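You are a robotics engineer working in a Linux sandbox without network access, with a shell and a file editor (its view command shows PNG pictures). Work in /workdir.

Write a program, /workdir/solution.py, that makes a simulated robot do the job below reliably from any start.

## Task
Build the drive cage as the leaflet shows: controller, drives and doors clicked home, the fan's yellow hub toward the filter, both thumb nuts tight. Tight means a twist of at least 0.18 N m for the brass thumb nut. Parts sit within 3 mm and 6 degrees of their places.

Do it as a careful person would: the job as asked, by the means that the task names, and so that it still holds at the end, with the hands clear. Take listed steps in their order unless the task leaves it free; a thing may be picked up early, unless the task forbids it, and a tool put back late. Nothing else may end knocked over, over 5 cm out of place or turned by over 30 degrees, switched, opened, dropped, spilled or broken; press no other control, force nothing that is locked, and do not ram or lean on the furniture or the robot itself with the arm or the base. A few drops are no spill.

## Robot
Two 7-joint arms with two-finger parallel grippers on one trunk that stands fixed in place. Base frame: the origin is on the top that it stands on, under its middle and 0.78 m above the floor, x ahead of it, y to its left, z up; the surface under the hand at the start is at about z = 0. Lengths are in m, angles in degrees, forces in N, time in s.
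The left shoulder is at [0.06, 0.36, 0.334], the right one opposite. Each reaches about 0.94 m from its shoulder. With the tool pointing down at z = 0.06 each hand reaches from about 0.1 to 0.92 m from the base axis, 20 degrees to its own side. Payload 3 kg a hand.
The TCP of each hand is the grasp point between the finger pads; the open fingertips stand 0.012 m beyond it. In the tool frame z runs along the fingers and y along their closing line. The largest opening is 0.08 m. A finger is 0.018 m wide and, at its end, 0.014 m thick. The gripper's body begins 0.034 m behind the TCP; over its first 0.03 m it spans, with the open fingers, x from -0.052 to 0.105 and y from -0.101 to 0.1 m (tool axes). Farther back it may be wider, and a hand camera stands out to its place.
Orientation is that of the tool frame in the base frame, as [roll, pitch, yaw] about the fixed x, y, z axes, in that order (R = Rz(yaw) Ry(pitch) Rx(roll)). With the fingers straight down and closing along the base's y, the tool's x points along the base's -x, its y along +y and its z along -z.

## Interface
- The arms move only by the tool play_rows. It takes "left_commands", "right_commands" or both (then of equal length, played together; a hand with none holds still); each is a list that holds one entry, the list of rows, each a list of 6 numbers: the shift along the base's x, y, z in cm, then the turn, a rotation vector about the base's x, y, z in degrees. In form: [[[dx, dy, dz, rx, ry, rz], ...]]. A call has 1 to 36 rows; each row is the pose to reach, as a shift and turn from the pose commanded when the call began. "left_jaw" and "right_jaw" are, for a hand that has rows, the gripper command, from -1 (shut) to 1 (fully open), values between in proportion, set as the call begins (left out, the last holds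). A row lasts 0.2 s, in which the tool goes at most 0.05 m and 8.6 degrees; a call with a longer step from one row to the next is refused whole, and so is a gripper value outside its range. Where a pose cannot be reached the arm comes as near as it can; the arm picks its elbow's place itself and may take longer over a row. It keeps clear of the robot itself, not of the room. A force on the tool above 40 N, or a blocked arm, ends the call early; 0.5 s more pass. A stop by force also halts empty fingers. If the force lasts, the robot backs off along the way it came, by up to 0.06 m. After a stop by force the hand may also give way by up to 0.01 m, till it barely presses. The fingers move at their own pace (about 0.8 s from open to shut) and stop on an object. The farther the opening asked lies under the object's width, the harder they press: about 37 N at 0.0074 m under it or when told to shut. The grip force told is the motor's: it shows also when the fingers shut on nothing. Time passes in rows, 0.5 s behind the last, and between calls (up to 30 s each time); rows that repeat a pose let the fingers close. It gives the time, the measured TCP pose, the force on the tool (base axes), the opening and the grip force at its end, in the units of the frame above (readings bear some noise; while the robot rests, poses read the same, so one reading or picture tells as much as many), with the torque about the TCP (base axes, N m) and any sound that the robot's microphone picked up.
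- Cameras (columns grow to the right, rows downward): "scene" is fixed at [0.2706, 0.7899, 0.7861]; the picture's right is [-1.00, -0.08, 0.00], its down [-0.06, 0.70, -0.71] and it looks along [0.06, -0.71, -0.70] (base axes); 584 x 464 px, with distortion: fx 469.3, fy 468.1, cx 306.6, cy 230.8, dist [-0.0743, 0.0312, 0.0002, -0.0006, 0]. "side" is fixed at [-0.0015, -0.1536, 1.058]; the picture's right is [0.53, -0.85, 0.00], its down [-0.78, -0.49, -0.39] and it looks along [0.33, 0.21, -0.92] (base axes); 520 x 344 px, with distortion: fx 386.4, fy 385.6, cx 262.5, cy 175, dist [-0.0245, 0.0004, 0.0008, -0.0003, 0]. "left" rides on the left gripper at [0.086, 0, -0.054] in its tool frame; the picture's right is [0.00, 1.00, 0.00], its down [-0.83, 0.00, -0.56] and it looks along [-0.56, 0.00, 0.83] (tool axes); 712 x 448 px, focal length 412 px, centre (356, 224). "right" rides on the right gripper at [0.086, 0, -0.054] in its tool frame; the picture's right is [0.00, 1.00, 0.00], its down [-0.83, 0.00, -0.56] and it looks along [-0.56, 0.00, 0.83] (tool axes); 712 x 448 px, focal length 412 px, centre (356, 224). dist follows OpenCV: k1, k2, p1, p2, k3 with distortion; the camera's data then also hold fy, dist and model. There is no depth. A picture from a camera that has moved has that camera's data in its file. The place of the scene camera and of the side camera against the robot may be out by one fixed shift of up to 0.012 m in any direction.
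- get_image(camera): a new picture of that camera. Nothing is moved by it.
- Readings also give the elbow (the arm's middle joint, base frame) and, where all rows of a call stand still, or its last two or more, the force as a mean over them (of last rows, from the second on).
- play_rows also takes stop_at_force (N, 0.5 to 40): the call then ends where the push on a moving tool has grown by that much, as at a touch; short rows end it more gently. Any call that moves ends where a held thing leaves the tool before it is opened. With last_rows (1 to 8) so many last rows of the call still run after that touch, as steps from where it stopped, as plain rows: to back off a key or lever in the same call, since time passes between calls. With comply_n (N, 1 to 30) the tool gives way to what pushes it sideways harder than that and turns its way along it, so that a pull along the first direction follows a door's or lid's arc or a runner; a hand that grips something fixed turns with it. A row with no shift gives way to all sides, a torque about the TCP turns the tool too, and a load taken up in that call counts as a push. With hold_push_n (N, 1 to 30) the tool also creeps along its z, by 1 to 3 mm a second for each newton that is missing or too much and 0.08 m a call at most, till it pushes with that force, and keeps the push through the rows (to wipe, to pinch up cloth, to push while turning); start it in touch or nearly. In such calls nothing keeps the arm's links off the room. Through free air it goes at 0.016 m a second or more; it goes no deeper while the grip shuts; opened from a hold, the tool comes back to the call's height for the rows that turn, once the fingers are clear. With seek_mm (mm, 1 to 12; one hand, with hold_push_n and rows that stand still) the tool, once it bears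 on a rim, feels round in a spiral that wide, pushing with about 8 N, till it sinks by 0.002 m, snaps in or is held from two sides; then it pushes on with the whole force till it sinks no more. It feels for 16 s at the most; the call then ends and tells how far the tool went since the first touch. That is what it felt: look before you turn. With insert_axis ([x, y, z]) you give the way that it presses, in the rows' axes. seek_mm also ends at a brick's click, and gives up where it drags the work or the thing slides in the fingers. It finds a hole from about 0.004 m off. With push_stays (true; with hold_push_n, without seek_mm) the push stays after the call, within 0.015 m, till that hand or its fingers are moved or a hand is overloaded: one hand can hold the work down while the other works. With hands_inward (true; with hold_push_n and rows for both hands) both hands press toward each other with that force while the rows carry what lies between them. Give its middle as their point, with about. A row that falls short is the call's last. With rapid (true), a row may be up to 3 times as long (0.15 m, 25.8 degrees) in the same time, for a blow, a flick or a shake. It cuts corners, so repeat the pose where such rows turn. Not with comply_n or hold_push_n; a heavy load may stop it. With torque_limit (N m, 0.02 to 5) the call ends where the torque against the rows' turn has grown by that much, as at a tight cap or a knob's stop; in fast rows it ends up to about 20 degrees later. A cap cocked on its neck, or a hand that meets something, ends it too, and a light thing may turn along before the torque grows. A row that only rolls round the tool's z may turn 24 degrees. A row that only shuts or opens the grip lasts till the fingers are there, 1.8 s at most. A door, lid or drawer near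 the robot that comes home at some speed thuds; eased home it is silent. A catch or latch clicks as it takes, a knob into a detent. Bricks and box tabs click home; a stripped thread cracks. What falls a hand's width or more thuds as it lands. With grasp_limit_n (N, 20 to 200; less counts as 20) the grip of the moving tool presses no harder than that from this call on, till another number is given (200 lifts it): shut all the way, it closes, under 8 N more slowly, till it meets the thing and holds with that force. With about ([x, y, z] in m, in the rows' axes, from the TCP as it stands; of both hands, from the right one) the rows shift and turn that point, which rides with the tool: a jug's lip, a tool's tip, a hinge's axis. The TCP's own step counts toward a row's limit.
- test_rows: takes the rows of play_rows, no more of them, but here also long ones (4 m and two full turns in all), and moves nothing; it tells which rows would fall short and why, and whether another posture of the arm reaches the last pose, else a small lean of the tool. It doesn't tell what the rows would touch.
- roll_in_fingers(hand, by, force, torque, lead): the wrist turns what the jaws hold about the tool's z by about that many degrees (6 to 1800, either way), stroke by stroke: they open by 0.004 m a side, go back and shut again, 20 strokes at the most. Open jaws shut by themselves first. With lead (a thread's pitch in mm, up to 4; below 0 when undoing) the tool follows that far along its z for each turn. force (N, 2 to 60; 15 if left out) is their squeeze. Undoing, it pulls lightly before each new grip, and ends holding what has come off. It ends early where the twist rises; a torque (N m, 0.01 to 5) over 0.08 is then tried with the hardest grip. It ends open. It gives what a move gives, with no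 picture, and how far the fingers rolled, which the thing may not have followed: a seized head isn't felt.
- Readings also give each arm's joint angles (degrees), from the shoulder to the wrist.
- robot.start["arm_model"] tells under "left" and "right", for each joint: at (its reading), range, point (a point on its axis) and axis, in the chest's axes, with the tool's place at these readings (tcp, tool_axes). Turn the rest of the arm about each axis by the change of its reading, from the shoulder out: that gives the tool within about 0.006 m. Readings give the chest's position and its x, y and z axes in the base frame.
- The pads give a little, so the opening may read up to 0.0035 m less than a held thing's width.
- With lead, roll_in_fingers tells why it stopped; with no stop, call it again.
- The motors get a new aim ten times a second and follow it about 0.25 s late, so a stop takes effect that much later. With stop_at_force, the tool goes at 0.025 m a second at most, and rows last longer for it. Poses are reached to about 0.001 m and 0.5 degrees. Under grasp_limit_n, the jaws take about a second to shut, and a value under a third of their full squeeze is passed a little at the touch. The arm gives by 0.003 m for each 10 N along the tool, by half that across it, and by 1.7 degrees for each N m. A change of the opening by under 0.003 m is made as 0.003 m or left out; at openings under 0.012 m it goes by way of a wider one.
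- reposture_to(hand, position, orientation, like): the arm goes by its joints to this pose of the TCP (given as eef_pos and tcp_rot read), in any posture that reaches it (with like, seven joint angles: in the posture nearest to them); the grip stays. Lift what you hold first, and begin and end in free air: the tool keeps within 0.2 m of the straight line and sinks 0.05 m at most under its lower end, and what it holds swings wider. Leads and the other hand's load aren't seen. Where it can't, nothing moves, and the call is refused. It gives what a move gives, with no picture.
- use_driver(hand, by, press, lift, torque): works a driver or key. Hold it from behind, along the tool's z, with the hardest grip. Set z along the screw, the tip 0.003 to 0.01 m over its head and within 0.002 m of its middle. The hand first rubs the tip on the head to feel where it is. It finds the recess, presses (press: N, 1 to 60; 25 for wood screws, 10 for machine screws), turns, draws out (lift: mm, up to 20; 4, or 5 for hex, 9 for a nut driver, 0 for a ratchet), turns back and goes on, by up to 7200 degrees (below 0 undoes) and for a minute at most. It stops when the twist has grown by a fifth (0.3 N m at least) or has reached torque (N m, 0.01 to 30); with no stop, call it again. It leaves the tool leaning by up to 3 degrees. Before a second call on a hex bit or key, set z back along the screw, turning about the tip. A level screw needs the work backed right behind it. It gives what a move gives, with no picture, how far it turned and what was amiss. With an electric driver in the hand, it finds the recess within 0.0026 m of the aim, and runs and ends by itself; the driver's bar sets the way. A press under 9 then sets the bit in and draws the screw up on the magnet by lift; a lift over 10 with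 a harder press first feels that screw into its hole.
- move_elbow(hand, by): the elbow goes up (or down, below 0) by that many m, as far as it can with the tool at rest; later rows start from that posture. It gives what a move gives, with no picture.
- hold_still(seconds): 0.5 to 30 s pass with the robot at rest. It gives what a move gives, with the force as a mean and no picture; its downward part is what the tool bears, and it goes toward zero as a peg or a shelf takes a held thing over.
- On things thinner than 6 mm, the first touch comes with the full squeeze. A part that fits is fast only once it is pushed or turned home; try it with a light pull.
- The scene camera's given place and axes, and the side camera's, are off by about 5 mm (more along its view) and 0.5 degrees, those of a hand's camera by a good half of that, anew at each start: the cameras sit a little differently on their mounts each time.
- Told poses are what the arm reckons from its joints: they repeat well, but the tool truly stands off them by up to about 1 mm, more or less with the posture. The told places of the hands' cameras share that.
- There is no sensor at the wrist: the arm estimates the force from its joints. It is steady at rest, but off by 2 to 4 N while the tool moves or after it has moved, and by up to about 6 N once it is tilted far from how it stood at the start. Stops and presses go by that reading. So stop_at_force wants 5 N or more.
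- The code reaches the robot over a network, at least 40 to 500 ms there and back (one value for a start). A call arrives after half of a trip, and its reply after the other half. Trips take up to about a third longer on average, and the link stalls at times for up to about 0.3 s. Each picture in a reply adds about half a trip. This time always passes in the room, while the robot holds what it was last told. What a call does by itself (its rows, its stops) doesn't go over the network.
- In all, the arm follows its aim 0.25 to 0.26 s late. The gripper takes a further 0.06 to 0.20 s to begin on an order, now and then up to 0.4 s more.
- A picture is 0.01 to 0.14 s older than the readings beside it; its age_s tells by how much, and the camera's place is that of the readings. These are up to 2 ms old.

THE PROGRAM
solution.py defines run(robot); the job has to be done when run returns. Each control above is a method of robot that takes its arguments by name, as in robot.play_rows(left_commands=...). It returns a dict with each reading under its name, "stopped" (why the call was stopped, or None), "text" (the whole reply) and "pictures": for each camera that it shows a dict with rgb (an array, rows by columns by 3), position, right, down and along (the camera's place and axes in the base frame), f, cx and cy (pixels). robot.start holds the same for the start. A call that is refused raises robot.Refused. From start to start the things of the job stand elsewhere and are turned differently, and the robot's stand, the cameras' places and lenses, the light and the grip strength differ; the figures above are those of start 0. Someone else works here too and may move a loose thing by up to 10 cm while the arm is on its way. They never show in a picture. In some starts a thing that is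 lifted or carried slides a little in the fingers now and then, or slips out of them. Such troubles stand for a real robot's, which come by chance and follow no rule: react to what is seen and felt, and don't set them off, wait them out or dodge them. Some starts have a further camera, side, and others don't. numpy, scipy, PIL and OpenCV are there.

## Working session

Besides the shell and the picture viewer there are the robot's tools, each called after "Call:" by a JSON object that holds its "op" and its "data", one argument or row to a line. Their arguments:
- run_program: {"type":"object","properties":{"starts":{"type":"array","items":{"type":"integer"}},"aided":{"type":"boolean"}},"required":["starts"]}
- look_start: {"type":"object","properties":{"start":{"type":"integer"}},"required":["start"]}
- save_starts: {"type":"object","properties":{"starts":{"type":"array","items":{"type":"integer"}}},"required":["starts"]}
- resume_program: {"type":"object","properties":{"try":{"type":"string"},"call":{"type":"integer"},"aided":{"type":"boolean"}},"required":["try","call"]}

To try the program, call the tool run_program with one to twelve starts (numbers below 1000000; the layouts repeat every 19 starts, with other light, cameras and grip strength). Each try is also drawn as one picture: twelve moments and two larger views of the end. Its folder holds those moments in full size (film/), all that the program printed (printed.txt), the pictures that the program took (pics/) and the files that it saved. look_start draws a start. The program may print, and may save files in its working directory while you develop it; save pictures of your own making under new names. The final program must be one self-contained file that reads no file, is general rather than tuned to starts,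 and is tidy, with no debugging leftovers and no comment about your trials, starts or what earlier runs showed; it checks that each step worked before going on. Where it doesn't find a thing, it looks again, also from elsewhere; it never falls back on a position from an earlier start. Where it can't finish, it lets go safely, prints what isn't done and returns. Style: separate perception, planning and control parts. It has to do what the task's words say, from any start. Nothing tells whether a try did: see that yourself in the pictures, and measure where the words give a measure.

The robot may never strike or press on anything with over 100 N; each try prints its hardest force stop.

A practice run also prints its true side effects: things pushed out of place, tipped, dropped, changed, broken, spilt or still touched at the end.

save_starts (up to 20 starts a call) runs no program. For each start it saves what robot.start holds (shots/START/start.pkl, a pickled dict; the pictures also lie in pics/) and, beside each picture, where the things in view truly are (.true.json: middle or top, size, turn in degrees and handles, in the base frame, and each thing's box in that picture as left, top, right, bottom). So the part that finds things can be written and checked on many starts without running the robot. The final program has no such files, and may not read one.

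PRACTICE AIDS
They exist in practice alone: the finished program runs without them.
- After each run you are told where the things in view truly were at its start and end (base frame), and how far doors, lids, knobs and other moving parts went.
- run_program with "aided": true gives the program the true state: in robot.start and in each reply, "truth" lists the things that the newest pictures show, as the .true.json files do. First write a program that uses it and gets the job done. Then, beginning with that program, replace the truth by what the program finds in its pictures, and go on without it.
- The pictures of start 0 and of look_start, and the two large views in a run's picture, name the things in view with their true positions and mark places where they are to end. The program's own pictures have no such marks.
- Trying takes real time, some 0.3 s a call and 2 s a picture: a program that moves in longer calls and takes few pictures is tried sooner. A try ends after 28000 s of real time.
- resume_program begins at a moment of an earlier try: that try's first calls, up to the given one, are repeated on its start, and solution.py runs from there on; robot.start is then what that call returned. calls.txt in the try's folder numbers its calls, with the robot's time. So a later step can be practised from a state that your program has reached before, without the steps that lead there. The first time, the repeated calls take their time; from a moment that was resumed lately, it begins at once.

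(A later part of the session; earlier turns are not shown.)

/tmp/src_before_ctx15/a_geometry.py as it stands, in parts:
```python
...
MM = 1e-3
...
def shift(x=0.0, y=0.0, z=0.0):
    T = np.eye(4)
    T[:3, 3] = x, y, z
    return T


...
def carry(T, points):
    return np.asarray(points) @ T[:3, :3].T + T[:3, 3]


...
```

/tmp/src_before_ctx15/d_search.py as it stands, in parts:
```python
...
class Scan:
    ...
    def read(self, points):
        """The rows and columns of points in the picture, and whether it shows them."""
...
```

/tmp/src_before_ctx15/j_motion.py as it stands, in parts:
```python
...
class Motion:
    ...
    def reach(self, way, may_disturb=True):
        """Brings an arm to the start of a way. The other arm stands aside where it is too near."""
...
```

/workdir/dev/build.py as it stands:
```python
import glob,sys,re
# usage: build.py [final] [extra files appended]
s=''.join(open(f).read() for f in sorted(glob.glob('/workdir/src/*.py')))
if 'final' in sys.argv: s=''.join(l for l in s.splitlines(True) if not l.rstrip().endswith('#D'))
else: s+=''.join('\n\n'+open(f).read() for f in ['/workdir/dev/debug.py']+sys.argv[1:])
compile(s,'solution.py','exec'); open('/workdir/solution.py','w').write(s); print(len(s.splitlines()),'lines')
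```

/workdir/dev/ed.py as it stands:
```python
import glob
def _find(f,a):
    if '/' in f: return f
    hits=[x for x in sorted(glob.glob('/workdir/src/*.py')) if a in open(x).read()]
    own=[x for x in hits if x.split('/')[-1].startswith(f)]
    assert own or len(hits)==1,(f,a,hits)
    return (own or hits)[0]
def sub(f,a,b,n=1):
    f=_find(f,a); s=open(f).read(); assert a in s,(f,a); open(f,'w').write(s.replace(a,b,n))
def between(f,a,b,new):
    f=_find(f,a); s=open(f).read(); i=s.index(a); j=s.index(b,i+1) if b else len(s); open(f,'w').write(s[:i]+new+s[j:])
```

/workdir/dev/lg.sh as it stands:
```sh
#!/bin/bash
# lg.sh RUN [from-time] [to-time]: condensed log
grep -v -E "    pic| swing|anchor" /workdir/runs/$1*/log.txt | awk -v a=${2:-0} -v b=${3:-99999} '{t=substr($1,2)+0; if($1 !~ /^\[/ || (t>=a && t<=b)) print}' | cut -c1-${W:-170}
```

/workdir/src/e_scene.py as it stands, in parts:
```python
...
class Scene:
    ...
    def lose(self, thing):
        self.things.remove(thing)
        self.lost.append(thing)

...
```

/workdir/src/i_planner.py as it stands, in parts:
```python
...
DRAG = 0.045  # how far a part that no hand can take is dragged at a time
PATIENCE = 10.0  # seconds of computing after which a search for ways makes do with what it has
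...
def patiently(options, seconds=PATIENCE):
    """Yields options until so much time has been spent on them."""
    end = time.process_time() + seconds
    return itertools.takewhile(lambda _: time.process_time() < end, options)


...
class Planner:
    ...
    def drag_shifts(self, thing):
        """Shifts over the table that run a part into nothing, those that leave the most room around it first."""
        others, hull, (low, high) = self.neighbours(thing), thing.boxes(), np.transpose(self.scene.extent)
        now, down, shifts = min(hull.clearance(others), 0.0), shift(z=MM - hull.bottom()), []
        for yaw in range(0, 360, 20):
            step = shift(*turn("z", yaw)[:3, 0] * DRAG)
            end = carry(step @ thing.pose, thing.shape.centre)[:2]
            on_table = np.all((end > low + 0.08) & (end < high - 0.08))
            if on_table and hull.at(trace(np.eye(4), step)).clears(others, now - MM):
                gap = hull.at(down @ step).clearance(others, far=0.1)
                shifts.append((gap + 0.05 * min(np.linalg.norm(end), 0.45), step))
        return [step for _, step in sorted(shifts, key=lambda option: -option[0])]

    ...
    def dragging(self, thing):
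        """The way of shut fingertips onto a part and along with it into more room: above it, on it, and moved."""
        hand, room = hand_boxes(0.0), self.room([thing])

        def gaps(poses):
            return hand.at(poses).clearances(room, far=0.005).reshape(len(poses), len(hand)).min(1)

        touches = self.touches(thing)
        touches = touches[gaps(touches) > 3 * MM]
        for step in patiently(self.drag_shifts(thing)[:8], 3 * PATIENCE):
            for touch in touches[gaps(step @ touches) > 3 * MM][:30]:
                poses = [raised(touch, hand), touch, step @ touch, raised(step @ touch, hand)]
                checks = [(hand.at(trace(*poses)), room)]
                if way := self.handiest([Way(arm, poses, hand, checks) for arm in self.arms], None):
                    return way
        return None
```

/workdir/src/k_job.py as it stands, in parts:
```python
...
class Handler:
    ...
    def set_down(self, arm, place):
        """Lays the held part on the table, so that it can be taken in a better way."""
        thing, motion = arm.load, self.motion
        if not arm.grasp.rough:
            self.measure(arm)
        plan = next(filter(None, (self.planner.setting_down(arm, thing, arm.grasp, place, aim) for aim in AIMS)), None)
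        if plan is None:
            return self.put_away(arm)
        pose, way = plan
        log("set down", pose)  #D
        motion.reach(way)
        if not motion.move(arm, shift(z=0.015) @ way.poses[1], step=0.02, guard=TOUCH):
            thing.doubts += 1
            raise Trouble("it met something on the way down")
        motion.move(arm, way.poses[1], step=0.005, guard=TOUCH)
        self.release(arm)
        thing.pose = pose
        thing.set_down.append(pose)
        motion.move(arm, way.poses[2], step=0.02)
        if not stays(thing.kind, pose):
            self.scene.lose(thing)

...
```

```bash
cd /workdir; export OMP_NUM_THREADS=1; grep -n "class Scene" -A14 src/e_scene.py; python3 - <<'EOF'
exec(open('/workdir/dev/ed.py').read())
sub('i_','''        """Shifts over the table that run a part into nothing, those that leave the most room around it first."""
''','''        """Shifts over the table that run a part into nothing: first those that leave the most room around it, last
        those that take it back to where it was dragged from."""
''')
sub('i_','''                shifts.append((gap + 0.05 * min(np.linalg.norm(end), 0.45), step))
''','''                returns = sum(np.linalg.norm(end - former) < 0.8 * DRAG for former in self.scene.dragged_from)
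                shifts.append((gap + 0.05 * min(np.linalg.norm(end), 0.45) - 0.1 * returns, step))
''')
sub('i_','''        touches = self.touches(thing)
        touches = touches[gaps(touches) > 3 * MM]
        for step in patiently(self.drag_shifts(thing)[:8], 3 * PATIENCE):
''','''        touches, steps = self.touches(thing), self.drag_shifts(thing)[:8]
        touches = touches[gaps(touches) > 3 * MM]
        for step in patiently(steps + [shift(*step[:3, 3] / 2) for step in steps], 3 * PATIENCE):
''')
sub('k_','''        motion.reach(way)
        self.scene.lose(thing)
''','''        motion.reach(way)
        self.scene.dragged_from.append(carry(thing.pose, thing.shape.centre)[:2])
        self.scene.lose(thing)
''')
EOF
```

```text
170:class Scene:
171-    """The things on the table, as far as they have been seen."""
172-
173-    def __init__(self):
174-        self.forget()
175-
176-    def forget(self):
177-        self.things, self.lost = [], []
178-        self.extent = ((-0.05, 0.85), (-0.72, 0.75))
179-        self.surveyed, self.clutter = False, np.zeros((0, 3))
180-
181-    def of_kind(self, kind):
182-        return [thing for thing in self.things if thing.kind == kind]
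183-
184-    @property
```

```bash
cd /workdir; export OMP_NUM_THREADS=1; python3 - <<'EOF'
exec(open('/workdir/dev/ed.py').read())
sub('e_scene','''        self.things, self.lost = [], []
''','''        self.things, self.lost, self.dragged_from = [], [], []
''')
EOF
sort -n /tmp/flat_b.txt | awk '$1>=92' | grep -v "OK drags [01] picks [123] cpu [0-9]* \[\]" | cut -c1-200; pkill -f xargs; pkill -f t_flat; echo 21 25 42 43 57 69 3 12 | xargs -P 2 -n 1 timeout 300 python3 dev/t_flat.py 2>&1 | cut -c1-200
```

```text
                                                                          ^^^^^^^^^^^^^^^^^^^^^^^
                                          ~~~~~~~~~~~~~~~~^^^^^^^
    returns = sum(np.linalg.norm(end - former) < 0.8 * DRAG for former in self.scene.dragged_from)
    touches, steps = self.touches(thing), self.drag_shifts(thing)[:8]
  File "/workdir/src/i_planner.py", line 482, in drag_shifts
 drags 0 picks 0 cpu 4 []
AttributeError: 'Scene' object has no attribute 'dragged_from'
102 L8 controller 0 <525.3 239.4 4.0|79.5 90.0 0.0> OK drags 2 picks 2 cpu 12 []
104 L13 drive 4 <245.6 153.9 3.6|90.8 -90.0 0.0> CRASH r/src/i_planner.py", line 514, in dragging
21 L5 drive 1 <227.3 360.2 3.6|95.0 -90.0 0.0> OK drags 5 picks 2 cpu 52 []
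42 L1 controller 0 <245.0 354.2 4.1|15.0 -90.0 0.0> FAILED drags 0 picks 0 cpu 55 []
25 L9 controller 0 <243.1 283.5 4.0|-74.1 90.0 0.0> FAILED drags 7 picks 0 cpu 123 []
43 L9 controller 0 <119.7 186.5 4.1|175.1 -90.0 0.0> FAILED drags 0 picks 0 cpu 59 []
57 L1 drive 1 <259.1 359.9 3.6|-18.5 -90.0 0.0> FAILED drags 0 picks 0 cpu 159 []
3 L15 drive 1 <338.5 282.0 3.6|-69.7 90.0 0.0> OK drags 2 picks 1 cpu 28 []
12 L11 controller 0 <207.5 254.0 4.0|-94.1 90.0 0.0> OK drags 3 picks 2 cpu 22 []
69 L1 drive 1 <231.1 364.3 3.6|162.3 -90.0 0.0> FAILED drags 0 picks 0 cpu 193 []
```

```bash
cd /workdir; pkill -f t_flat; python3 dev/build.py dev/x_flat.py
```

```text
3209 lines
```

Call:
{"op": "run_program", "data": {
  "starts": [96,88,104,72,82,76,70],
  "aided": true
}}

```text
start 96: the program ran to its end; ended at 1714 s after 621 calls; force stops 0; side effects: none; picture: runs/051_start96/film.png
truly, at the start (base frame, m): cage fan middle [0.277, -0.179, 0.043], turned -92.0 degrees; dust filter middle [0.337, 0.574, 0.072], turned -106.0 degrees; lock bar middle [0.41, -0.105, 0.019], turned -90.0 degrees; slim drive middle [0.293, 0.424, 0.058], turned -106.0 degrees; slim drive middle [0.302, 0.453, 0.058], turned -106.0 degrees; slim drive middle [0.31, 0.482, 0.058], turned -106.0 degrees; slim drive middle [0.318, 0.511, 0.058], turned -106.0 degrees; bay door middle [0.565, -0.01, 0.011], turned -155.0 degrees; bay door middle [0.417, 0.232, 0.011], turned -55.0 degrees; bay door middle [0.188, -0.089, 0.011], turned 173.0 degrees; bay door middle [0.188, 0.066, 0.011], turned -179.0 degrees; brass thumb nut middle [0.468, 0.127, 0.007], turned 16.0 degrees; brass thumb nut middle [0.135, -0.235, 0.007], turned 66.0 degrees; controller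 board middle [0.326, 0.539, 0.063], turned -106.0 degrees; drive cage leaflet middle [0.651, 0.276, 0.133], turned -91.0 degrees; lock bar rest middle [0.39, -0.105, 0.008], turned -90.0 degrees
truly, at the end (base frame, m): cage fan middle [0.29, 0.128, 0.097], turned -90.0 degrees; dust filter middle [0.29, 0.1, 0.084], turned -90.0 degrees; lock bar middle [0.41, -0.105, 0.019], turned -90.0 degrees; slim drive middle [0.293, 0.424, 0.058], turned -106.0 degrees; slim drive middle [0.302, 0.453, 0.058], turned -106.0 degrees; slim drive middle [0.31, 0.482, 0.058], turned -106.0 degrees; slim drive middle [0.29, 0.158, 0.07], turned -90.0 degrees; bay door middle [0.565, -0.01, 0.011], turned -155.0 degrees; bay door middle [0.417, 0.232, 0.011], turned -55.0 degrees; bay door middle [0.188, -0.089, 0.011], turned 173.0 degrees; bay door middle [0.188, 0.066, 0.011], turned -179.0 degrees; brass thumb nut middle [0.468, 0.127, 0.007], turned 16.0 degrees; brass thumb nut middle [0.135, -0.235, 0.007], turned 66.0 degrees; controller board middle [0.45, 0.355, 0.004], turned -91.0 degrees; drive rest middle [0.315, 0.499, 0.014], turned -106.0 degrees; drive cage leaflet middle [0.651, 0.276, 0.133], turned -91.0 degrees

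start 88: the program ran to its end; ended at 1112 s after 472 calls; force stops 0; side effects: none; picture: runs/051_start88/film.png
truly, at the start (base frame, m): cage fan middle [0.265, -0.228, 0.043], turned -90.0 degrees; dust filter middle [0.354, 0.468, 0.072], turned -125.0 degrees; lock bar middle [0.41, -0.155, 0.019], turned -90.0 degrees; slim drive middle [0.265, 0.339, 0.058], turned -125.0 degrees; slim drive middle [0.282, 0.364, 0.058], turned -125.0 degrees; slim drive middle [0.299, 0.389, 0.058], turned -125.0 degrees; slim drive middle [0.316, 0.413, 0.058], turned -125.0 degrees; bay door middle [0.387, 0.074, 0.011], turned 14.0 degrees; bay door middle [0.307, -0.061, 0.02], turned 14.0 degrees; bay door middle [0.178, -0.143, 0.011], turned -10.0 degrees; bay door middle [0.463, -0.121, 0.011], turned -9.0 degrees; brass thumb nut middle [0.526, -0.205, 0.007], turned 146.0 degrees; brass thumb nut middle [0.368, -0.332, 0.007], turned -1.0 degrees; controller board middle [0.333, 0.437, 0.063], turned -125.0 degrees; drive cage leaflet middle [0.616, 0.115, 0.133], turned -90.0 degrees; drive cage frame middle [0.29, 0.13, 0.083], turned -90.0 degrees
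truly, at the end (base frame, m): cage fan middle [0.29, 0.078, 0.097], turned -90.0 degrees; dust filter middle [0.29, 0.05, 0.084], turned -90.0 degrees; lock bar middle [0.41, -0.155, 0.019], turned -90.0 degrees; slim drive middle [0.265, 0.339, 0.058], turned -125.0 degrees; slim drive middle [0.282, 0.364, 0.058], turned -125.0 degrees; slim drive middle [0.29, 0.108, 0.07], turned -90.0 degrees; slim drive middle [0.29, 0.18, 0.07], turned -90.0 degrees; bay door middle [0.387, 0.074, 0.011], turned 14.0 degrees; bay door middle [0.307, -0.061, 0.02], turned 10.0 degrees; bay door middle [0.178, -0.143, 0.011], turned -10.0 degrees; bay door middle [0.463, -0.121, 0.011], turned -9.0 degrees; brass thumb nut middle [0.526, -0.205, 0.007], turned 146.0 degrees; brass thumb nut middle [0.368, -0.332, 0.007], turned -1.0 degrees; controller board middle [0.51, 0.429, 0.004], turned 90.0 degrees; drive rest middle [0.309, 0.403, 0.014], turned -125.0 degrees

start 104: the program ran to its end; ended at 1605 s after 667 calls; force stops 1, the hardest at 40 N; side effects: none; picture: runs/051_start104/film.png
truly, at the start (base frame, m): cage fan middle [0.231, -0.291, 0.043], turned -87.0 degrees; dust filter middle [0.361, 0.409, 0.072], turned -98.0 degrees; lock bar middle [0.36, -0.205, 0.019], turned -90.0 degrees; slim drive middle [0.338, 0.255, 0.058], turned -98.0 degrees; slim drive middle [0.343, 0.285, 0.058], turned -98.0 degrees; slim drive middle [0.347, 0.314, 0.058], turned -98.0 degrees; slim drive middle [0.351, 0.344, 0.058], turned -98.0 degrees; bay door middle [0.134, -0.098, 0.011], turned 0.0 degrees; bay door middle [0.388, 0.1, 0.011], turned 51.0 degrees; bay door middle [0.433, -0.225, 0.011], turned 87.0 degrees; bay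 door middle [0.131, -0.023, 0.011], turned -60.0 degrees; brass thumb nut middle [0.464, -0.175, 0.007], turned 111.0 degrees; brass thumb nut middle [0.397, -0.028, 0.007], turned 98.0 degrees; controller board middle [0.356, 0.373, 0.063], turned -98.0 degrees; drive cage leaflet middle [0.557, 0.077, 0.133], turned -93.0 degrees; drive rest middle [0.35, 0.332, 0.014], turned -98.0 degrees
truly, at the end (base frame, m): cage fan middle [0.24, 0.028, 0.097], turned -90.0 degrees; dust filter middle [0.312, 0.394, 0.072], turned -82.0 degrees; lock bar middle [0.36, -0.205, 0.019], turned -90.0 degrees; slim drive middle [0.335, 0.24, 0.058], turned -82.0 degrees; slim drive middle [0.337, 0.267, 0.063], turned -82.0 degrees; slim drive middle [0.327, 0.3, 0.058], turned -82.0 degrees; slim drive middle [0.218, 0.441, 0.004], turned 172.0 degrees; bay door middle [0.134, -0.098, 0.011], turned 0.0 degrees; bay door middle [0.388, 0.1, 0.011], turned 51.0 degrees; bay door middle [0.433, -0.225, 0.011], turned 87.0 degrees; bay door middle [0.131, -0.023, 0.011], turned -60.0 degrees; brass thumb nut middle [0.464, -0.175, 0.007], turned 111.0 degrees; brass thumb nut middle [0.397, -0.028, 0.007], turned 98.0 degrees; controller board middle [0.543, 0.423, 0.004], turned 86.0 degrees; drive rest middle [0.324, 0.317, 0.014], turned -82.0 degrees

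start 72: the program ran to its end; ended at 1672 s after 830 calls; force stops 0; side effects: none; picture: runs/051_start72/film.png
truly, at the start (base frame, m): cage fan middle [0.319, -0.315, 0.043], turned -89.0 degrees; dust filter middle [0.296, 0.427, 0.072], turned -115.0 degrees; lock bar middle [0.46, -0.205, 0.019], turned -90.0 degrees; slim drive middle [0.23, 0.285, 0.058], turned -115.0 degrees; slim drive middle [0.242, 0.312, 0.058], turned -115.0 degrees; slim drive middle [0.255, 0.34, 0.058], turned -115.0 degrees; slim drive middle [0.268, 0.367, 0.058], turned -115.0 degrees; bay door middle [0.541, 0.037, 0.011], turned -66.0 degrees; bay door middle [0.512, -0.022, 0.011], turned -88.0 degrees; bay door middle [0.229, -0.16, 0.011], turned 17.0 degrees; bay door middle [0.203, 0.117, 0.011], turned -7.0 degrees; brass thumb nut middle [0.541, -0.093, 0.007], turned 81.0 degrees; brass thumb nut middle [0.537, -0.223, 0.007], turned -149.0 degrees; controller board middle [0.28, 0.393, 0.063], turned -115.0 degrees; drive cage leaflet middle [0.711, 0.159, 0.133], turned -89.0 degrees; lock bar rest middle [0.44, -0.205, 0.008], turned -90.0 degrees
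truly, at the end (base frame, m): cage fan middle [0.34, 0.028, 0.097], turned -90.0 degrees; dust filter middle [0.34, 0.0, 0.084], turned -90.0 degrees; lock bar middle [0.46, -0.205, 0.019], turned -90.0 degrees; slim drive middle [0.23, 0.285, 0.058], turned -115.0 degrees; slim drive middle [0.242, 0.312, 0.058], turned -115.0 degrees; slim drive middle [0.34, 0.058, 0.07], turned -90.0 degrees; slim drive middle [0.34, 0.13, 0.07], turned -90.0 degrees; bay door middle [0.541, 0.037, 0.011], turned -66.0 degrees; bay door middle [0.512, -0.022, 0.011], turned -88.0 degrees; bay door middle [0.229, -0.16, 0.011], turned 17.0 degrees; bay door middle [0.203, 0.117, 0.011], turned -7.0 degrees; brass thumb nut middle [0.541, -0.093, 0.007], turned 81.0 degrees; brass thumb nut middle [0.537, -0.223, 0.007], turned -149.0 degrees; controller board middle [0.472, 0.297, 0.004], turned 148.0 degrees; drive rest middle [0.263, 0.356, 0.014], turned -115.0 degrees

start 82: the program ran to its end; ended at 756 s after 380 calls; force stops 0; side effects: none; picture: runs/051_start82/film.png
truly, at the start (base frame, m): cage fan middle [0.315, -0.428, 0.043], turned -90.0 degrees; dust filter middle [0.252, 0.303, 0.072], turned -88.0 degrees; lock bar middle [0.484, -0.325, 0.019], turned -89.0 degrees; slim drive middle [0.259, 0.147, 0.058], turned -88.0 degrees; slim drive middle [0.258, 0.177, 0.058], turned -88.0 degrees; slim drive middle [0.256, 0.207, 0.058], turned -88.0 degrees; slim drive middle [0.255, 0.237, 0.058], turned -88.0 degrees; bay door middle [0.284, -0.522, 0.011], turned -126.0 degrees; bay door middle [0.342, -0.224, 0.013], turned -98.0 degrees; bay door middle [0.242, -0.201, 0.011], turned -88.0 degrees; bay door middle [0.203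, -0.435, 0.011], turned -115.0 degrees; brass thumb nut middle [0.22, -0.082, 0.007], turned -43.0 degrees; brass thumb nut middle [0.593, -0.363, 0.007], turned 40.0 degrees; controller board middle [0.254, 0.266, 0.063], turned -88.0 degrees; drive cage leaflet middle [0.701, -0.092, 0.133], turned -98.0 degrees; lock bar rest middle [0.464, -0.326, 0.008], turned -89.0 degrees
truly, at the end (base frame, m): cage fan middle [0.339, -0.122, 0.097], turned -90.0 degrees; dust filter middle [0.34, -0.15, 0.084], turned -90.0 degrees; lock bar middle [0.484, -0.325, 0.019], turned -89.0 degrees; slim drive middle [0.34, -0.02, 0.07], turned -90.0 degrees; slim drive middle [0.34, -0.092, 0.07], turned -90.0 degrees; slim drive middle [0.256, 0.207, 0.058], turned -88.0 degrees; slim drive middle [0.255, 0.237, 0.058], turned -88.0 degrees; bay door middle [0.284, -0.522, 0.011], turned -126.0 degrees; bay door middle [0.342, -0.224, 0.013], turned -98.0 degrees; bay door middle [0.242, -0.201, 0.011], turned -88.0 degrees; bay door middle [0.203, -0.435, 0.011], turned -115.0 degrees; brass thumb nut middle [0.22, -0.082, 0.007], turned -43.0 degrees; brass thumb nut middle [0.593, -0.363, 0.007], turned 40.0 degrees; controller board middle [0.473, 0.267, 0.004], turned 148.0 degrees; beeper middle [0.38, 0.534, 0.017], turned -90.0 degrees; push pin middle [0.38, 0.574, 0.025], turned -90.0 degrees

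start 76: the program ran to its end; ended at 865 s after 397 calls; force stops 0; side effects: none; picture: runs/051_start76/film.png
truly, at the start (base frame, m): cage fan middle [0.305, -0.248, 0.043], turned -73.0 degrees; dust filter middle [0.377, 0.467, 0.072], turned -97.0 degrees; lock bar middle [0.463, -0.129, 0.019], turned -96.0 degrees; slim drive middle [0.358, 0.312, 0.058], turned -97.0 degrees; slim drive middle [0.362, 0.342, 0.058], turned -97.0 degrees; slim drive middle [0.365, 0.371, 0.058], turned -97.0 degrees; slim drive middle [0.369, 0.401, 0.058], turned -97.0 degrees; bay door middle [0.512, 0.17, 0.011], turned -63.0 degrees; bay door middle [0.229, 0.133, 0.011], turned 138.0 degrees; bay door middle [0.232, -0.307, 0.011], turned 63.0 degrees; bay door middle [0.466, 0.066, 0.011], turned -8.0 degrees; brass thumb nut middle [0.179, 0.045, 0.007], turned -82.0 degrees; brass thumb nut middle [0.532, -0.161, 0.007], turned -49.0 degrees; controller board middle [0.373, 0.43, 0.063], turned -97.0 degrees; lock bar rest middle [0.443, -0.126, 0.008], turned -96.0 degrees; drive cage leaflet middle [0.695, 0.067, 0.133], turned -89.0 degrees
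truly, at the end (base frame, m): cage fan middle [0.34, 0.078, 0.097], turned -90.0 degrees; dust filter middle [0.34, 0.05, 0.084], turned -90.0 degrees; lock bar middle [0.463, -0.129, 0.019], turned -96.0 degrees; slim drive middle [0.358, 0.312, 0.058], turned -97.0 degrees; slim drive middle [0.362, 0.341, 0.058], turned -97.0 degrees; slim drive middle [0.34, 0.108, 0.07], turned -90.0 degrees; slim drive middle [0.34, 0.18, 0.07], turned -90.0 degrees; bay door middle [0.512, 0.17, 0.011], turned -63.0 degrees; bay door middle [0.229, 0.133, 0.011], turned 138.0 degrees; bay door middle [0.232, -0.307, 0.011], turned 63.0 degrees; bay door middle [0.466, 0.066, 0.011], turned -8.0 degrees; brass thumb nut middle [0.179, 0.045, 0.007], turned -82.0 degrees; brass thumb nut middle [0.532, -0.161, 0.007], turned -49.0 degrees; controller board middle [0.514, 0.322, 0.004], turned 89.0 degrees; drive rest middle [0.368, 0.389, 0.014], turned -97.0 degrees

start 70: the program ran to its end; ended at 924 s after 443 calls; force stops 0; side effects: none; picture: runs/051_start70/film.png
truly, at the start (base frame, m): cage fan middle [0.193, -0.249, 0.043], turned -121.0 degrees; dust filter middle [0.333, 0.495, 0.072], turned -64.0 degrees; lock bar middle [0.469, -0.106, 0.019], turned -86.0 degrees; slim drive middle [0.402, 0.355, 0.058], turned -64.0 degrees; slim drive middle [0.389, 0.382, 0.058], turned -64.0 degrees; slim drive middle [0.375, 0.409, 0.058], turned -64.0 degrees; slim drive middle [0.362, 0.436, 0.058], turned -64.0 degrees; bay door middle [0.394, -0.265, 0.011], turned 159.0 degrees; bay door middle [0.428, 0.099, 0.011], turned -152.0 degrees; bay door middle [0.229, -0.005, 0.011], turned -54.0 degrees; bay door middle [0.331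, -0.039, 0.013], turned -105.0 degrees; brass thumb nut middle [0.571, 0.013, 0.007], turned 13.0 degrees; brass thumb nut middle [0.558, -0.089, 0.007], turned 36.0 degrees; controller board middle [0.349, 0.463, 0.063], turned -64.0 degrees; drive cage leaflet middle [0.724, 0.079, 0.133], turned -90.0 degrees; lock bar rest middle [0.449, -0.108, 0.008], turned -86.0 degrees
truly, at the end (base frame, m): cage fan middle [0.341, 0.078, 0.097], turned -90.0 degrees; dust filter middle [0.34, 0.05, 0.084], turned -90.0 degrees; lock bar middle [0.469, -0.106, 0.019], turned -86.0 degrees; slim drive middle [0.34, 0.108, 0.07], turned -90.0 degrees; slim drive middle [0.34, 0.18, 0.07], turned -90.0 degrees; slim drive middle [0.375, 0.409, 0.058], turned -64.0 degrees; slim drive middle [0.362, 0.436, 0.058], turned -64.0 degrees; bay door middle [0.394, -0.265, 0.011], turned 159.0 degrees; bay door middle [0.428, 0.099, 0.011], turned -152.0 degrees; bay door middle [0.229, -0.005, 0.011], turned -54.0 degrees; bay door middle [0.331, -0.039, 0.013], turned -105.0 degrees; brass thumb nut middle [0.571, 0.013, 0.007], turned 13.0 degrees; brass thumb nut middle [0.558, -0.089, 0.007], turned 36.0 degrees; controller board middle [0.509, 0.254, 0.004], turned 60.0 degrees; drive rest middle [0.368, 0.425, 0.014], turned -64.0 degrees
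```

```bash
cd /workdir; for s in 96 88 104 72 82 76 70; do echo "== $s"; grep -h "RESULT\|SABOTAGE" runs/051_start$s/log.txt | cut -c1-90 | awk '{printf "%s | ", $0} END{print ""}' | sed 's/<[^>]*>//g'; done; W=175 dev/lg.sh 051_start76 100 420 | grep -v "^\[[0-9]* [0-9]*\]     [a-z ]* [01]\." | head -70
```

```text
== 96
[147 298] SABOTAGE controller -1  | [333 367] RESULT FAILED controller the controller doesn't go into its place | [367 387] SABOTAGE drive 1  | [1310 1212] RESULT FAILED drive the drive doesn't go into its place | [1341 1223] SABOTAGE drive 1  | [1463 1274] RESULT ok drive 146.70 | [1498 1291] SABOTAGE fan 1  | [1604 1341] RESULT ok fan 140.10 | [1628 1352] SABOTAGE filter 1  | [1702 1387] RESULT ok filter 98.70 | 
== 88
[133 302] SABOTAGE controller -1  | [332 375] RESULT FAILED controller the controller doesn't go into its place | [370 395] SABOTAGE drive 1  | [641 526] RESULT ok drive 300.30 | [679 556] SABOTAGE drive 1  | [820 625] RESULT ok drive 178.70 | [851 642] SABOTAGE fan -1  | [947 695] RESULT ok fan 126.70 | [971 705] SABOTAGE filter 1  | [1096 763] RESULT ok filter 149.80 | 
== 104
[129 301] SABOTAGE controller -1  | [271 356] RESULT FAILED controller the controller doesn't go into its place | [303 373] SABOTAGE drive 1  | [1313 1061] RESULT FAILED drive the drive doesn't go into its place | [1420 1135] RESULT FAILED drive the drive doesn't go into its place | [1464 1159] SABOTAGE fan 1  | [1592 1214] RESULT ok fan 166.40 | [1592 1214] RESULT CRASH Traceback (most recent call last): |     try: job.fill(place); log('RESULT ok', place.kind, DEV['t'] - t0) | 
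== 72
[123 296] SABOTAGE controller -1  | [271 353] RESULT FAILED controller the controller doesn't go into its place | [303 372] SABOTAGE drive 1  | [1331 949] RESULT ok drive 1052.60 | [1359 966] SABOTAGE drive -1  | [1474 1020] RESULT ok drive 143.20 | [1504 1035] SABOTAGE fan -1  | [1579 1079] RESULT ok fan 104.50 | [1600 1090] SABOTAGE filter -1  | [1665 1122] RESULT ok filter 86.20 | 
== 82
[123 302] SABOTAGE controller -1  | [292 362] RESULT FAILED controller the controller doesn't go into its place | [324 380] SABOTAGE drive 1  | [410 422] RESULT ok drive 108.70 | [435 436] SABOTAGE drive -1  | [512 470] RESULT ok drive 102.10 | [548 490] SABOTAGE fan 1  | [652 542] RESULT ok fan 140.50 | [676 559] SABOTAGE filter -1  | [747 604] RESULT ok filter 94.50 | 
== 76
[132 309] SABOTAGE controller -1  | [279 363] RESULT FAILED controller the controller doesn't go into its place | [308 374] SABOTAGE drive 1  | [528 470] RESULT ok drive 241.20 | [555 483] SABOTAGE drive -1  | [642 524] RESULT ok drive 113.80 | [672 539] SABOTAGE fan -1  | [760 593] RESULT ok fan 118.00 | [783 604] SABOTAGE filter 1  | [855 641] RESULT ok filter 94.40 | 
== 70
[131 309] SABOTAGE controller -1  | [305 376] RESULT FAILED controller the controller doesn't go into its place | [331 387] SABOTAGE drive 1  | [490 461] RESULT ok drive 177.70 | [512 472] SABOTAGE drive 1  | [600 515] RESULT ok drive 110.40 | [707 614] SABOTAGE fan 1  | [829 675] RESULT ok fan 229.00 | [850 685] SABOTAGE filter 1  | [914 718] RESULT ok filter 85.20 | 
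[108 299] facing controller [(np.int64(782), np.int64(43))]
[108 299] pick controller left <373.2 428.9 63.1|0.0 -0.7 -96.8> hold <0.0 7.0 46.0|-180.0 -12.0 -90.0> 0.02
[114 302] track controller 0.65 51 <-0.9 -0.7 -0.0|-0.0 0.7 -0.1>
[114 302]       truth controller err [-0.4 -0.1  0.1] yaw -97.0 tilt 1
[118 304] track controller 0.70 128 <-0.0 -2.9 -0.0|-0.0 0.1 0.1>
[118 304]       truth controller err [-3.2  0.2  0. ] yaw -97.0 tilt 1
[125 306]  grip 7.50 8.00 [ 0.5  1.1 -0.2]
[132 309] SABOTAGE controller -1 <510.0 285.0 50.8|0.0 -32.0 -90.0>
[142 314] TROUBLE DROPPED
[142 314] === fill controller -72.80
[151 318] facing controller [(np.int64(816), np.int64(48)), (np.int64(1053), np.int64(72)), (np.int64(935), np.int64(63))]
[151 318] found controller 0.35 <514.6 322.3 4.8|-146.2 -89.4 54.4>
[151 319] track controller 0.81 677 <-0.7 0.2 -0.1|0.1 0.2 -0.3>
[151 319]       truth controller err [0.8 0.2 0.2] yaw 88.0 tilt 90
[157 321] facing controller [(np.int64(1124), np.int64(199)), (np.int64(1676), np.int64(139)), (np.int64(1412), np.int64(201))]
[157 321] pick controller left <514.8 322.2 4.2|-176.4 -89.7 84.7> hold <13.4 0.0 46.0|-180.0 66.0 0.0> 0.05
[165 323] track controller 0.99 248 <-0.1 -0.2 -0.1|0.0 0.3 -0.0>
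[165 323]       truth controller err [0.5 0.2 0. ] yaw 88.0 tilt 90
[171 326] track controller 0.92 510 <0.0 -0.1 -0.2|0.0 -0.2 0.0>
[171 326]       truth controller err [ 0.5 -0.1  0. ] yaw 88.0 tilt 90
[178 327]  grip 35.00 39.00 [-0.3 -1.2  2.3]
[179 328] TROUBLE the fingers didn't close on it
[179 328] === fill controller -72.80
[184 330] pick controller left <514.5 321.9 4.0|-179.9 -89.8 88.3> hold <14.1 0.0 46.0|180.0 56.0 0.0> 0.05
[186 331] track controller 0.97 410 <0.0 0.1 0.7|-0.0 -0.0 -0.0>
[186 331]       truth controller err [0.5 0.6 0.1] yaw 88.0 tilt 90
[190 332] track controller 0.91 762 <0.1 -0.3 -0.4|-0.0 -0.1 -0.0>
[190 332]       truth controller err [0.3 0.2 0.1] yaw 88.0 tilt 90
[197 334]  grip 35.00 39.00 [0.8 1.1 2.5]
[198 335] TROUBLE the fingers didn't close on it
[198 335] === fill controller -72.80
[203 336] pick controller left <514.3 322.2 4.1|177.0 -89.7 91.3> hold <13.4 0.0 46.0|-180.0 66.0 0.0> 0.05
[205 337] track controller 1.00 249 <-0.1 -0.1 -0.4|0.2 0.3 0.0>
[205 337]       truth controller err [ 0.2 -0.2  0. ] yaw 88.0 tilt 90
[212 339] track controller 0.91 506 <0.1 -0.0 0.3|-0.0 -0.2 -0.0>
[212 339]       truth controller err [0.2 0.1 0.1] yaw 88.0 tilt 90
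[218 341]  grip 34.70 39.00 [ 0.  -0.7  0.8]
[220 341] TROUBLE the fingers didn't close on it
[220 341] === fill controller -72.80
[225 343] pick controller left <514.2 322.1 4.1|-178.3 -89.8 86.7> hold <14.1 0.0 46.0|180.0 56.0 0.0> 0.05
[226 344] track controller 1.00 420 <-0.1 -0.1 0.1|0.1 0.0 -0.0>
[226 344]       truth controller err [0.  0.2 0.1] yaw 89.0 tilt 90
[231 346] track controller 0.96 801 <0.1 -0.1 0.0|0.0 -0.3 -0.0>
[231 346]       truth controller err [-0.1  0.2  0.1] yaw 89.0 tilt 90
[237 347]  grip 35.00 39.00 [0.6 0.9 2.1]
[239 348] TROUBLE the fingers didn't close on it
[239 348] === fill controller -72.80
[243 350] pick controller left <513.9 322.2 4.1|176.5 -89.5 92.1> hold <13.4 0.0 46.0|-180.0 66.0 0.0> 0.05
[245 351] track controller 0.99 224 <-0.1 -0.3 0.2|0.0 0.5 0.0>
[245 351]       truth controller err [-0.4  0.4  0. ] yaw 89.0 tilt 90
[252 353] track controller 0.91 478 <0.0 0.3 -0.4|0.1 -0.2 -0.1>
[252 353]       truth controller err [-0.2  0.   0.1] yaw 89.0 tilt 90
[259 355]  grip 34.70 39.00 [ 0.9 -1.   1. ]
[260 356] TROUBLE the fingers didn't close on it
[260 356] === fill controller -72.80
[265 358] pick controller left <513.8 322.0 4.1|164.6 -89.8 104.2> hold <14.1 0.0 46.0|180.0 56.0 0.0> 0.05
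[267 359] track controller 1.00 421 <0.0 0.3 0.5|-0.0 -0.0 0.0>
[267 359]       truth controller err [0.1 0.5 0.1] yaw 89.0 tilt 90
[271 361] track controller 0.94 782 <0.1 -0.2 -0.1|-0.0 -0.2 -0.0>
[271 361]       truth controller err [-0.1  0.4  0.1] yaw 89.0 tilt 90
[278 362]  grip 35.00 39.00 [1.  0.2 2.3]
[279 363] TROUBLE the fingers didn't close on it
[279 363] RESULT FAILED controller the controller doesn't go into its place
[287 365] === fill drive -50.00
[287 366] pick drive left <369.2 401.2 58.1|-0.3 -0.1 -96.6> hold <0.0 0.0 47.0|-180.0 -12.0 -90.0> 0.02
[291 367] track drive 0.75 78 <0.1 0.7 -0.1|0.3 0.1 -0.3>
[291 367]       truth drive err [ 0.9 -0.   0. ] yaw -97.0 tilt 0
[295 369] track drive 0.75 159 <-0.1 -0.5 -0.1|-0.1 0.0 -0.1>
[295 369]       truth drive err [ 0.4  0.1 -0. ] yaw -97.0 tilt 0
[302 371]  grip 6.50 7.00 [-0.4  0.1 -0.8]
```

```bash
cd /workdir; f(){ W=170 dev/lg.sh 051_start$1 $2 $3 | grep -v "track \|facing \|=== fill\|truth\|check " ; }; echo 96; f 96 367 800 | head -70; echo 72; f 72 303 700 | head -50
```

```text
96
[367 387] SABOTAGE drive 1 <428.3 517.5 46.3|-0.0 32.0 -30.0>
[377 390] TROUBLE DROPPED
[388 395] found drive 0.57 <454.4 502.2 4.3|-137.7 89.6 -166.6>
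[391 411] pick drive left <454.6 502.2 3.6|-136.5 89.9 -165.4> hold <-11.4 -0.0 7.4|180.0 80.1 -180.0> 0.08
[421 420]  grip 69.10 70.00 [-0.1 -0.6  0.4]
[425 421]    ! play_rows stopped in row 4 (left hand): the held thing left the tool; the commanded pose is now the measured one  [-0.5 -1.  -0.1] [-0.1 -0.4 -0.5]
[425 421] TROUBLE the left arm was stopped: stopped in row 4 (left hand): the held thing left the tool; the commanded pose is now the measured one
[433 426] found drive 0.58 <457.6 496.0 3.8|-133.6 89.8 -163.0>
[436 442] pick drive left <457.6 496.0 3.6|-143.3 90.0 -172.7> hold <-11.4 -0.0 0.0|-180.0 80.0 -180.0> 0.08
[467 451]  grip 69.10 70.01 [ 0.3 -1.3 -0.8]
[471 460] set down <450.0 505.0 3.6|-0.0 90.0 0.0>
[488 494] pick drive left <450.0 505.0 3.6|-0.0 90.0 0.0> hold <-10.1 0.0 0.0|-0.0 90.0 0.0> 0.08
[524 503]  grip 69.10 70.00 [-0.2 -0.8 -0.3]
[528 511] set down <450.0 505.0 3.6|150.0 90.0 0.0>
[549 522] pick drive left <450.0 505.0 3.6|150.0 90.0 0.0> hold <-10.1 -0.0 0.0|0.0 90.0 0.0> 0.08
[567 528]  grip 69.10 70.00 [ 0.7 -0.5  0.6]
[571 542] set down <450.0 505.0 3.6|60.0 90.0 0.0>
[592 553] pick drive left <450.0 505.0 3.6|60.0 90.0 0.0> hold <-11.5 0.0 0.0|180.0 80.0 180.0> 0.08
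[608 558]  grip 69.10 70.01 [ 0.  -1.4 -0.3]
[613 570] set down <450.0 505.0 3.6|-90.0 90.0 0.0>
[633 580] pick drive left <450.0 505.0 3.6|-90.0 90.0 0.0> hold <-11.5 0.0 0.0|-180.0 80.0 -180.0> 0.08
[649 586]  grip 69.10 70.00 [-1.1  0.1  0.7]
[654 597] set down <450.0 505.0 3.6|-150.0 90.0 0.0>
[671 605] TROUBLE no hand gets a good hold of it
[674 609] pick drive left <450.0 505.0 3.6|-150.0 90.0 0.0> hold <-10.1 0.0 -30.6|180.0 -90.0 0.0> 0.08
[693 615]    ! play_rows stopped in row 5 (left hand): FORCE (line)  [-0.2 -1.6  1.1] [ 2.5 -0.5 -0.1]
[693 615] TROUBLE the fingers met something
[697 618] pick drive left <450.1 505.4 3.6|-176.5 89.9 -26.3> hold <-11.3 -0.0 -18.3|-26.6 -78.8 -153.8> 0.08
[701 622] TROUBLE it isn't where it was
[711 627] found drive 0.59 <501.9 568.8 3.1|95.0 89.5 -121.7>
[715 630] pick drive left <501.7 568.8 3.5|76.6 89.9 -140.0> hold <-10.1 0.0 0.0|180.0 -90.0 -0.1> 0.08
[733 636]  grip 69.10 70.01 [-0.1 -1.   1.2]
[737 647] set down <450.0 505.0 3.6|-90.0 90.0 0.0>
[755 655] pick drive left <450.0 505.0 3.6|-90.0 90.0 0.0> hold <-11.5 0.0 0.0|-180.0 -80.0 -0.0> 0.08
[771 661]  grip 69.10 70.00 [-0.1 -1.1  1.4]
[775 669] set down <450.0 505.0 3.6|-30.0 90.0 0.0>
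[793 702] pick drive left <450.0 505.0 3.6|-30.0 90.0 0.0> hold <-10.1 -0.0 0.0|-0.0 90.0 0.0> 0.08
72
[303 372] SABOTAGE drive 1 <492.5 161.7 46.3|0.0 32.0 -120.0>
[313 375] TROUBLE DROPPED
[321 380] found drive 0.56 <478.8 135.3 3.1|149.4 89.6 31.1>
[328 384] pick drive left <478.6 135.3 3.5|147.0 89.9 28.7> hold <-11.5 0.0 -7.3|26.6 78.8 26.1> 0.08
[345 390]  grip 69.40 70.01 [0.3 1.3 0. ]
[349 393] set down <510.0 440.0 3.6|120.0 90.0 0.0>
[361 397] pick drive left <510.0 440.0 3.6|120.0 90.0 0.0> hold <-12.6 0.0 43.0|180.0 66.0 180.0> 0.08
[375 402]  grip 69.30 70.00 [-1.1  0.   0.2]
[386 408]  observer <341.9 -41.0 325.8|180.0 20.7 -90.0>
[386 410]  held 0.97 667 <-0.0 -0.1 -0.1|-0.2 0.4 -0.0>
[386 410]  held 0.96 245 <-0.1 0.1 0.1|0.0 0.2 -0.3>
[386 411] set down <480.0 140.0 3.6|60.0 90.0 0.0>
[403 420] pick drive left <480.0 140.0 3.6|60.0 90.0 0.0> hold <-12.6 0.0 43.0|180.0 66.0 180.0> 0.08
[418 425]  grip 69.10 70.00 [-0.4  0.  -0.1]
[428 430]  observer <341.7 -41.1 326.1|180.0 20.5 -90.0>
[428 432]  held 0.96 673 <0.0 0.2 -0.2|0.0 0.1 -0.3>
[428 432]  held 0.96 258 <0.0 -0.0 0.3|0.0 0.6 -0.1>
[428 434] set down <480.0 140.0 3.6|-0.0 90.0 0.0>
[446 441] pick drive left <480.0 140.0 3.6|-0.0 90.0 0.0> hold <-12.6 0.0 43.0|180.0 66.0 180.0> 0.08
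[461 446]  grip 69.00 70.00 [0.9 0.  0.4]
[465 449]  held 1.00 263 <-0.2 0.1 0.0|-0.1 0.9 0.0>
[465 449] set down <480.0 140.0 3.6|-0.0 90.0 0.0>
[476 453] TROUBLE no hand gets a good hold of it
[479 455] pick drive left <480.0 140.0 3.6|-0.0 90.0 0.0> hold <-12.6 0.0 43.0|180.0 66.0 180.0> 0.08
[493 459]  grip 69.10 70.00 [1.1 1.6 1. ]
[504 465]  observer <341.8 -41.2 325.8|-179.9 20.7 -89.8>
[504 466]  held 0.97 654 <0.1 -0.1 0.4|-0.2 0.2 0.1>
[504 466]  held 0.95 240 <-0.1 0.1 0.1|0.1 0.4 -0.3>
[504 467] set down <480.0 140.0 3.6|60.0 90.0 0.0>
[522 475] pick drive left <480.0 140.0 3.6|60.0 90.0 0.0> hold <-12.6 0.0 43.0|180.0 66.0 180.0> 0.08
[536 481]  grip 69.30 70.00 [ 0.1 -0.3  0.9]
[546 486]  observer <341.4 -41.0 325.7|-179.8 20.8 -90.0>
[546 488]  held 0.96 644 <-0.1 -0.1 0.2|-0.1 0.4 -0.1>
[546 488]  held 0.95 232 <-0.0 0.0 0.1|0.0 0.3 -0.2>
[546 491] set down <480.0 140.0 3.6|-60.0 90.0 0.0>
[566 500] pick drive left <480.0 140.0 3.6|-60.0 90.0 0.0> hold <-12.6 0.0 43.0|180.0 66.0 180.0> 0.08
[581 506]  grip 69.00 70.00 [-0.7  0.4  0. ]
[593 512]  observer <341.2 -41.3 326.1|-179.9 20.9 -90.1>
[593 516]  held 0.97 687 <0.1 -0.2 0.2|-0.2 0.4 0.0>
[593 517]  held 0.96 259 <-0.0 0.0 0.1|0.1 0.2 -0.1>
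[593 520] set down <510.0 440.0 3.6|60.0 90.0 0.0>
[609 526] pick drive left <510.0 440.0 3.6|60.0 90.0 0.0> hold <-12.6 0.0 43.0|180.0 66.0 180.0> 0.08
[624 531]  grip 69.00 70.00 [-0.6 -0.5 -0.7]
[633 534]  observer <341.6 -41.3 325.9|-179.9 20.8 -89.7>
[633 536]  held 0.97 685 <-0.2 0.1 -0.3|-0.0 0.6 -0.3>
[633 537]  held 0.95 258 <-0.0 0.0 0.0|0.0 0.1 -0.1>
[633 546] set down <510.0 440.0 3.6|-0.0 90.0 0.0>
[652 553] TROUBLE no hand gets a good hold of it
[655 555] pick drive left <510.0 440.0 3.6|-0.0 90.0 0.0> hold <-12.6 0.0 43.0|180.0 66.0 180.0> 0.08
[669 559]  grip 69.00 70.00 [ 0.5  0.1 -0.3]
```

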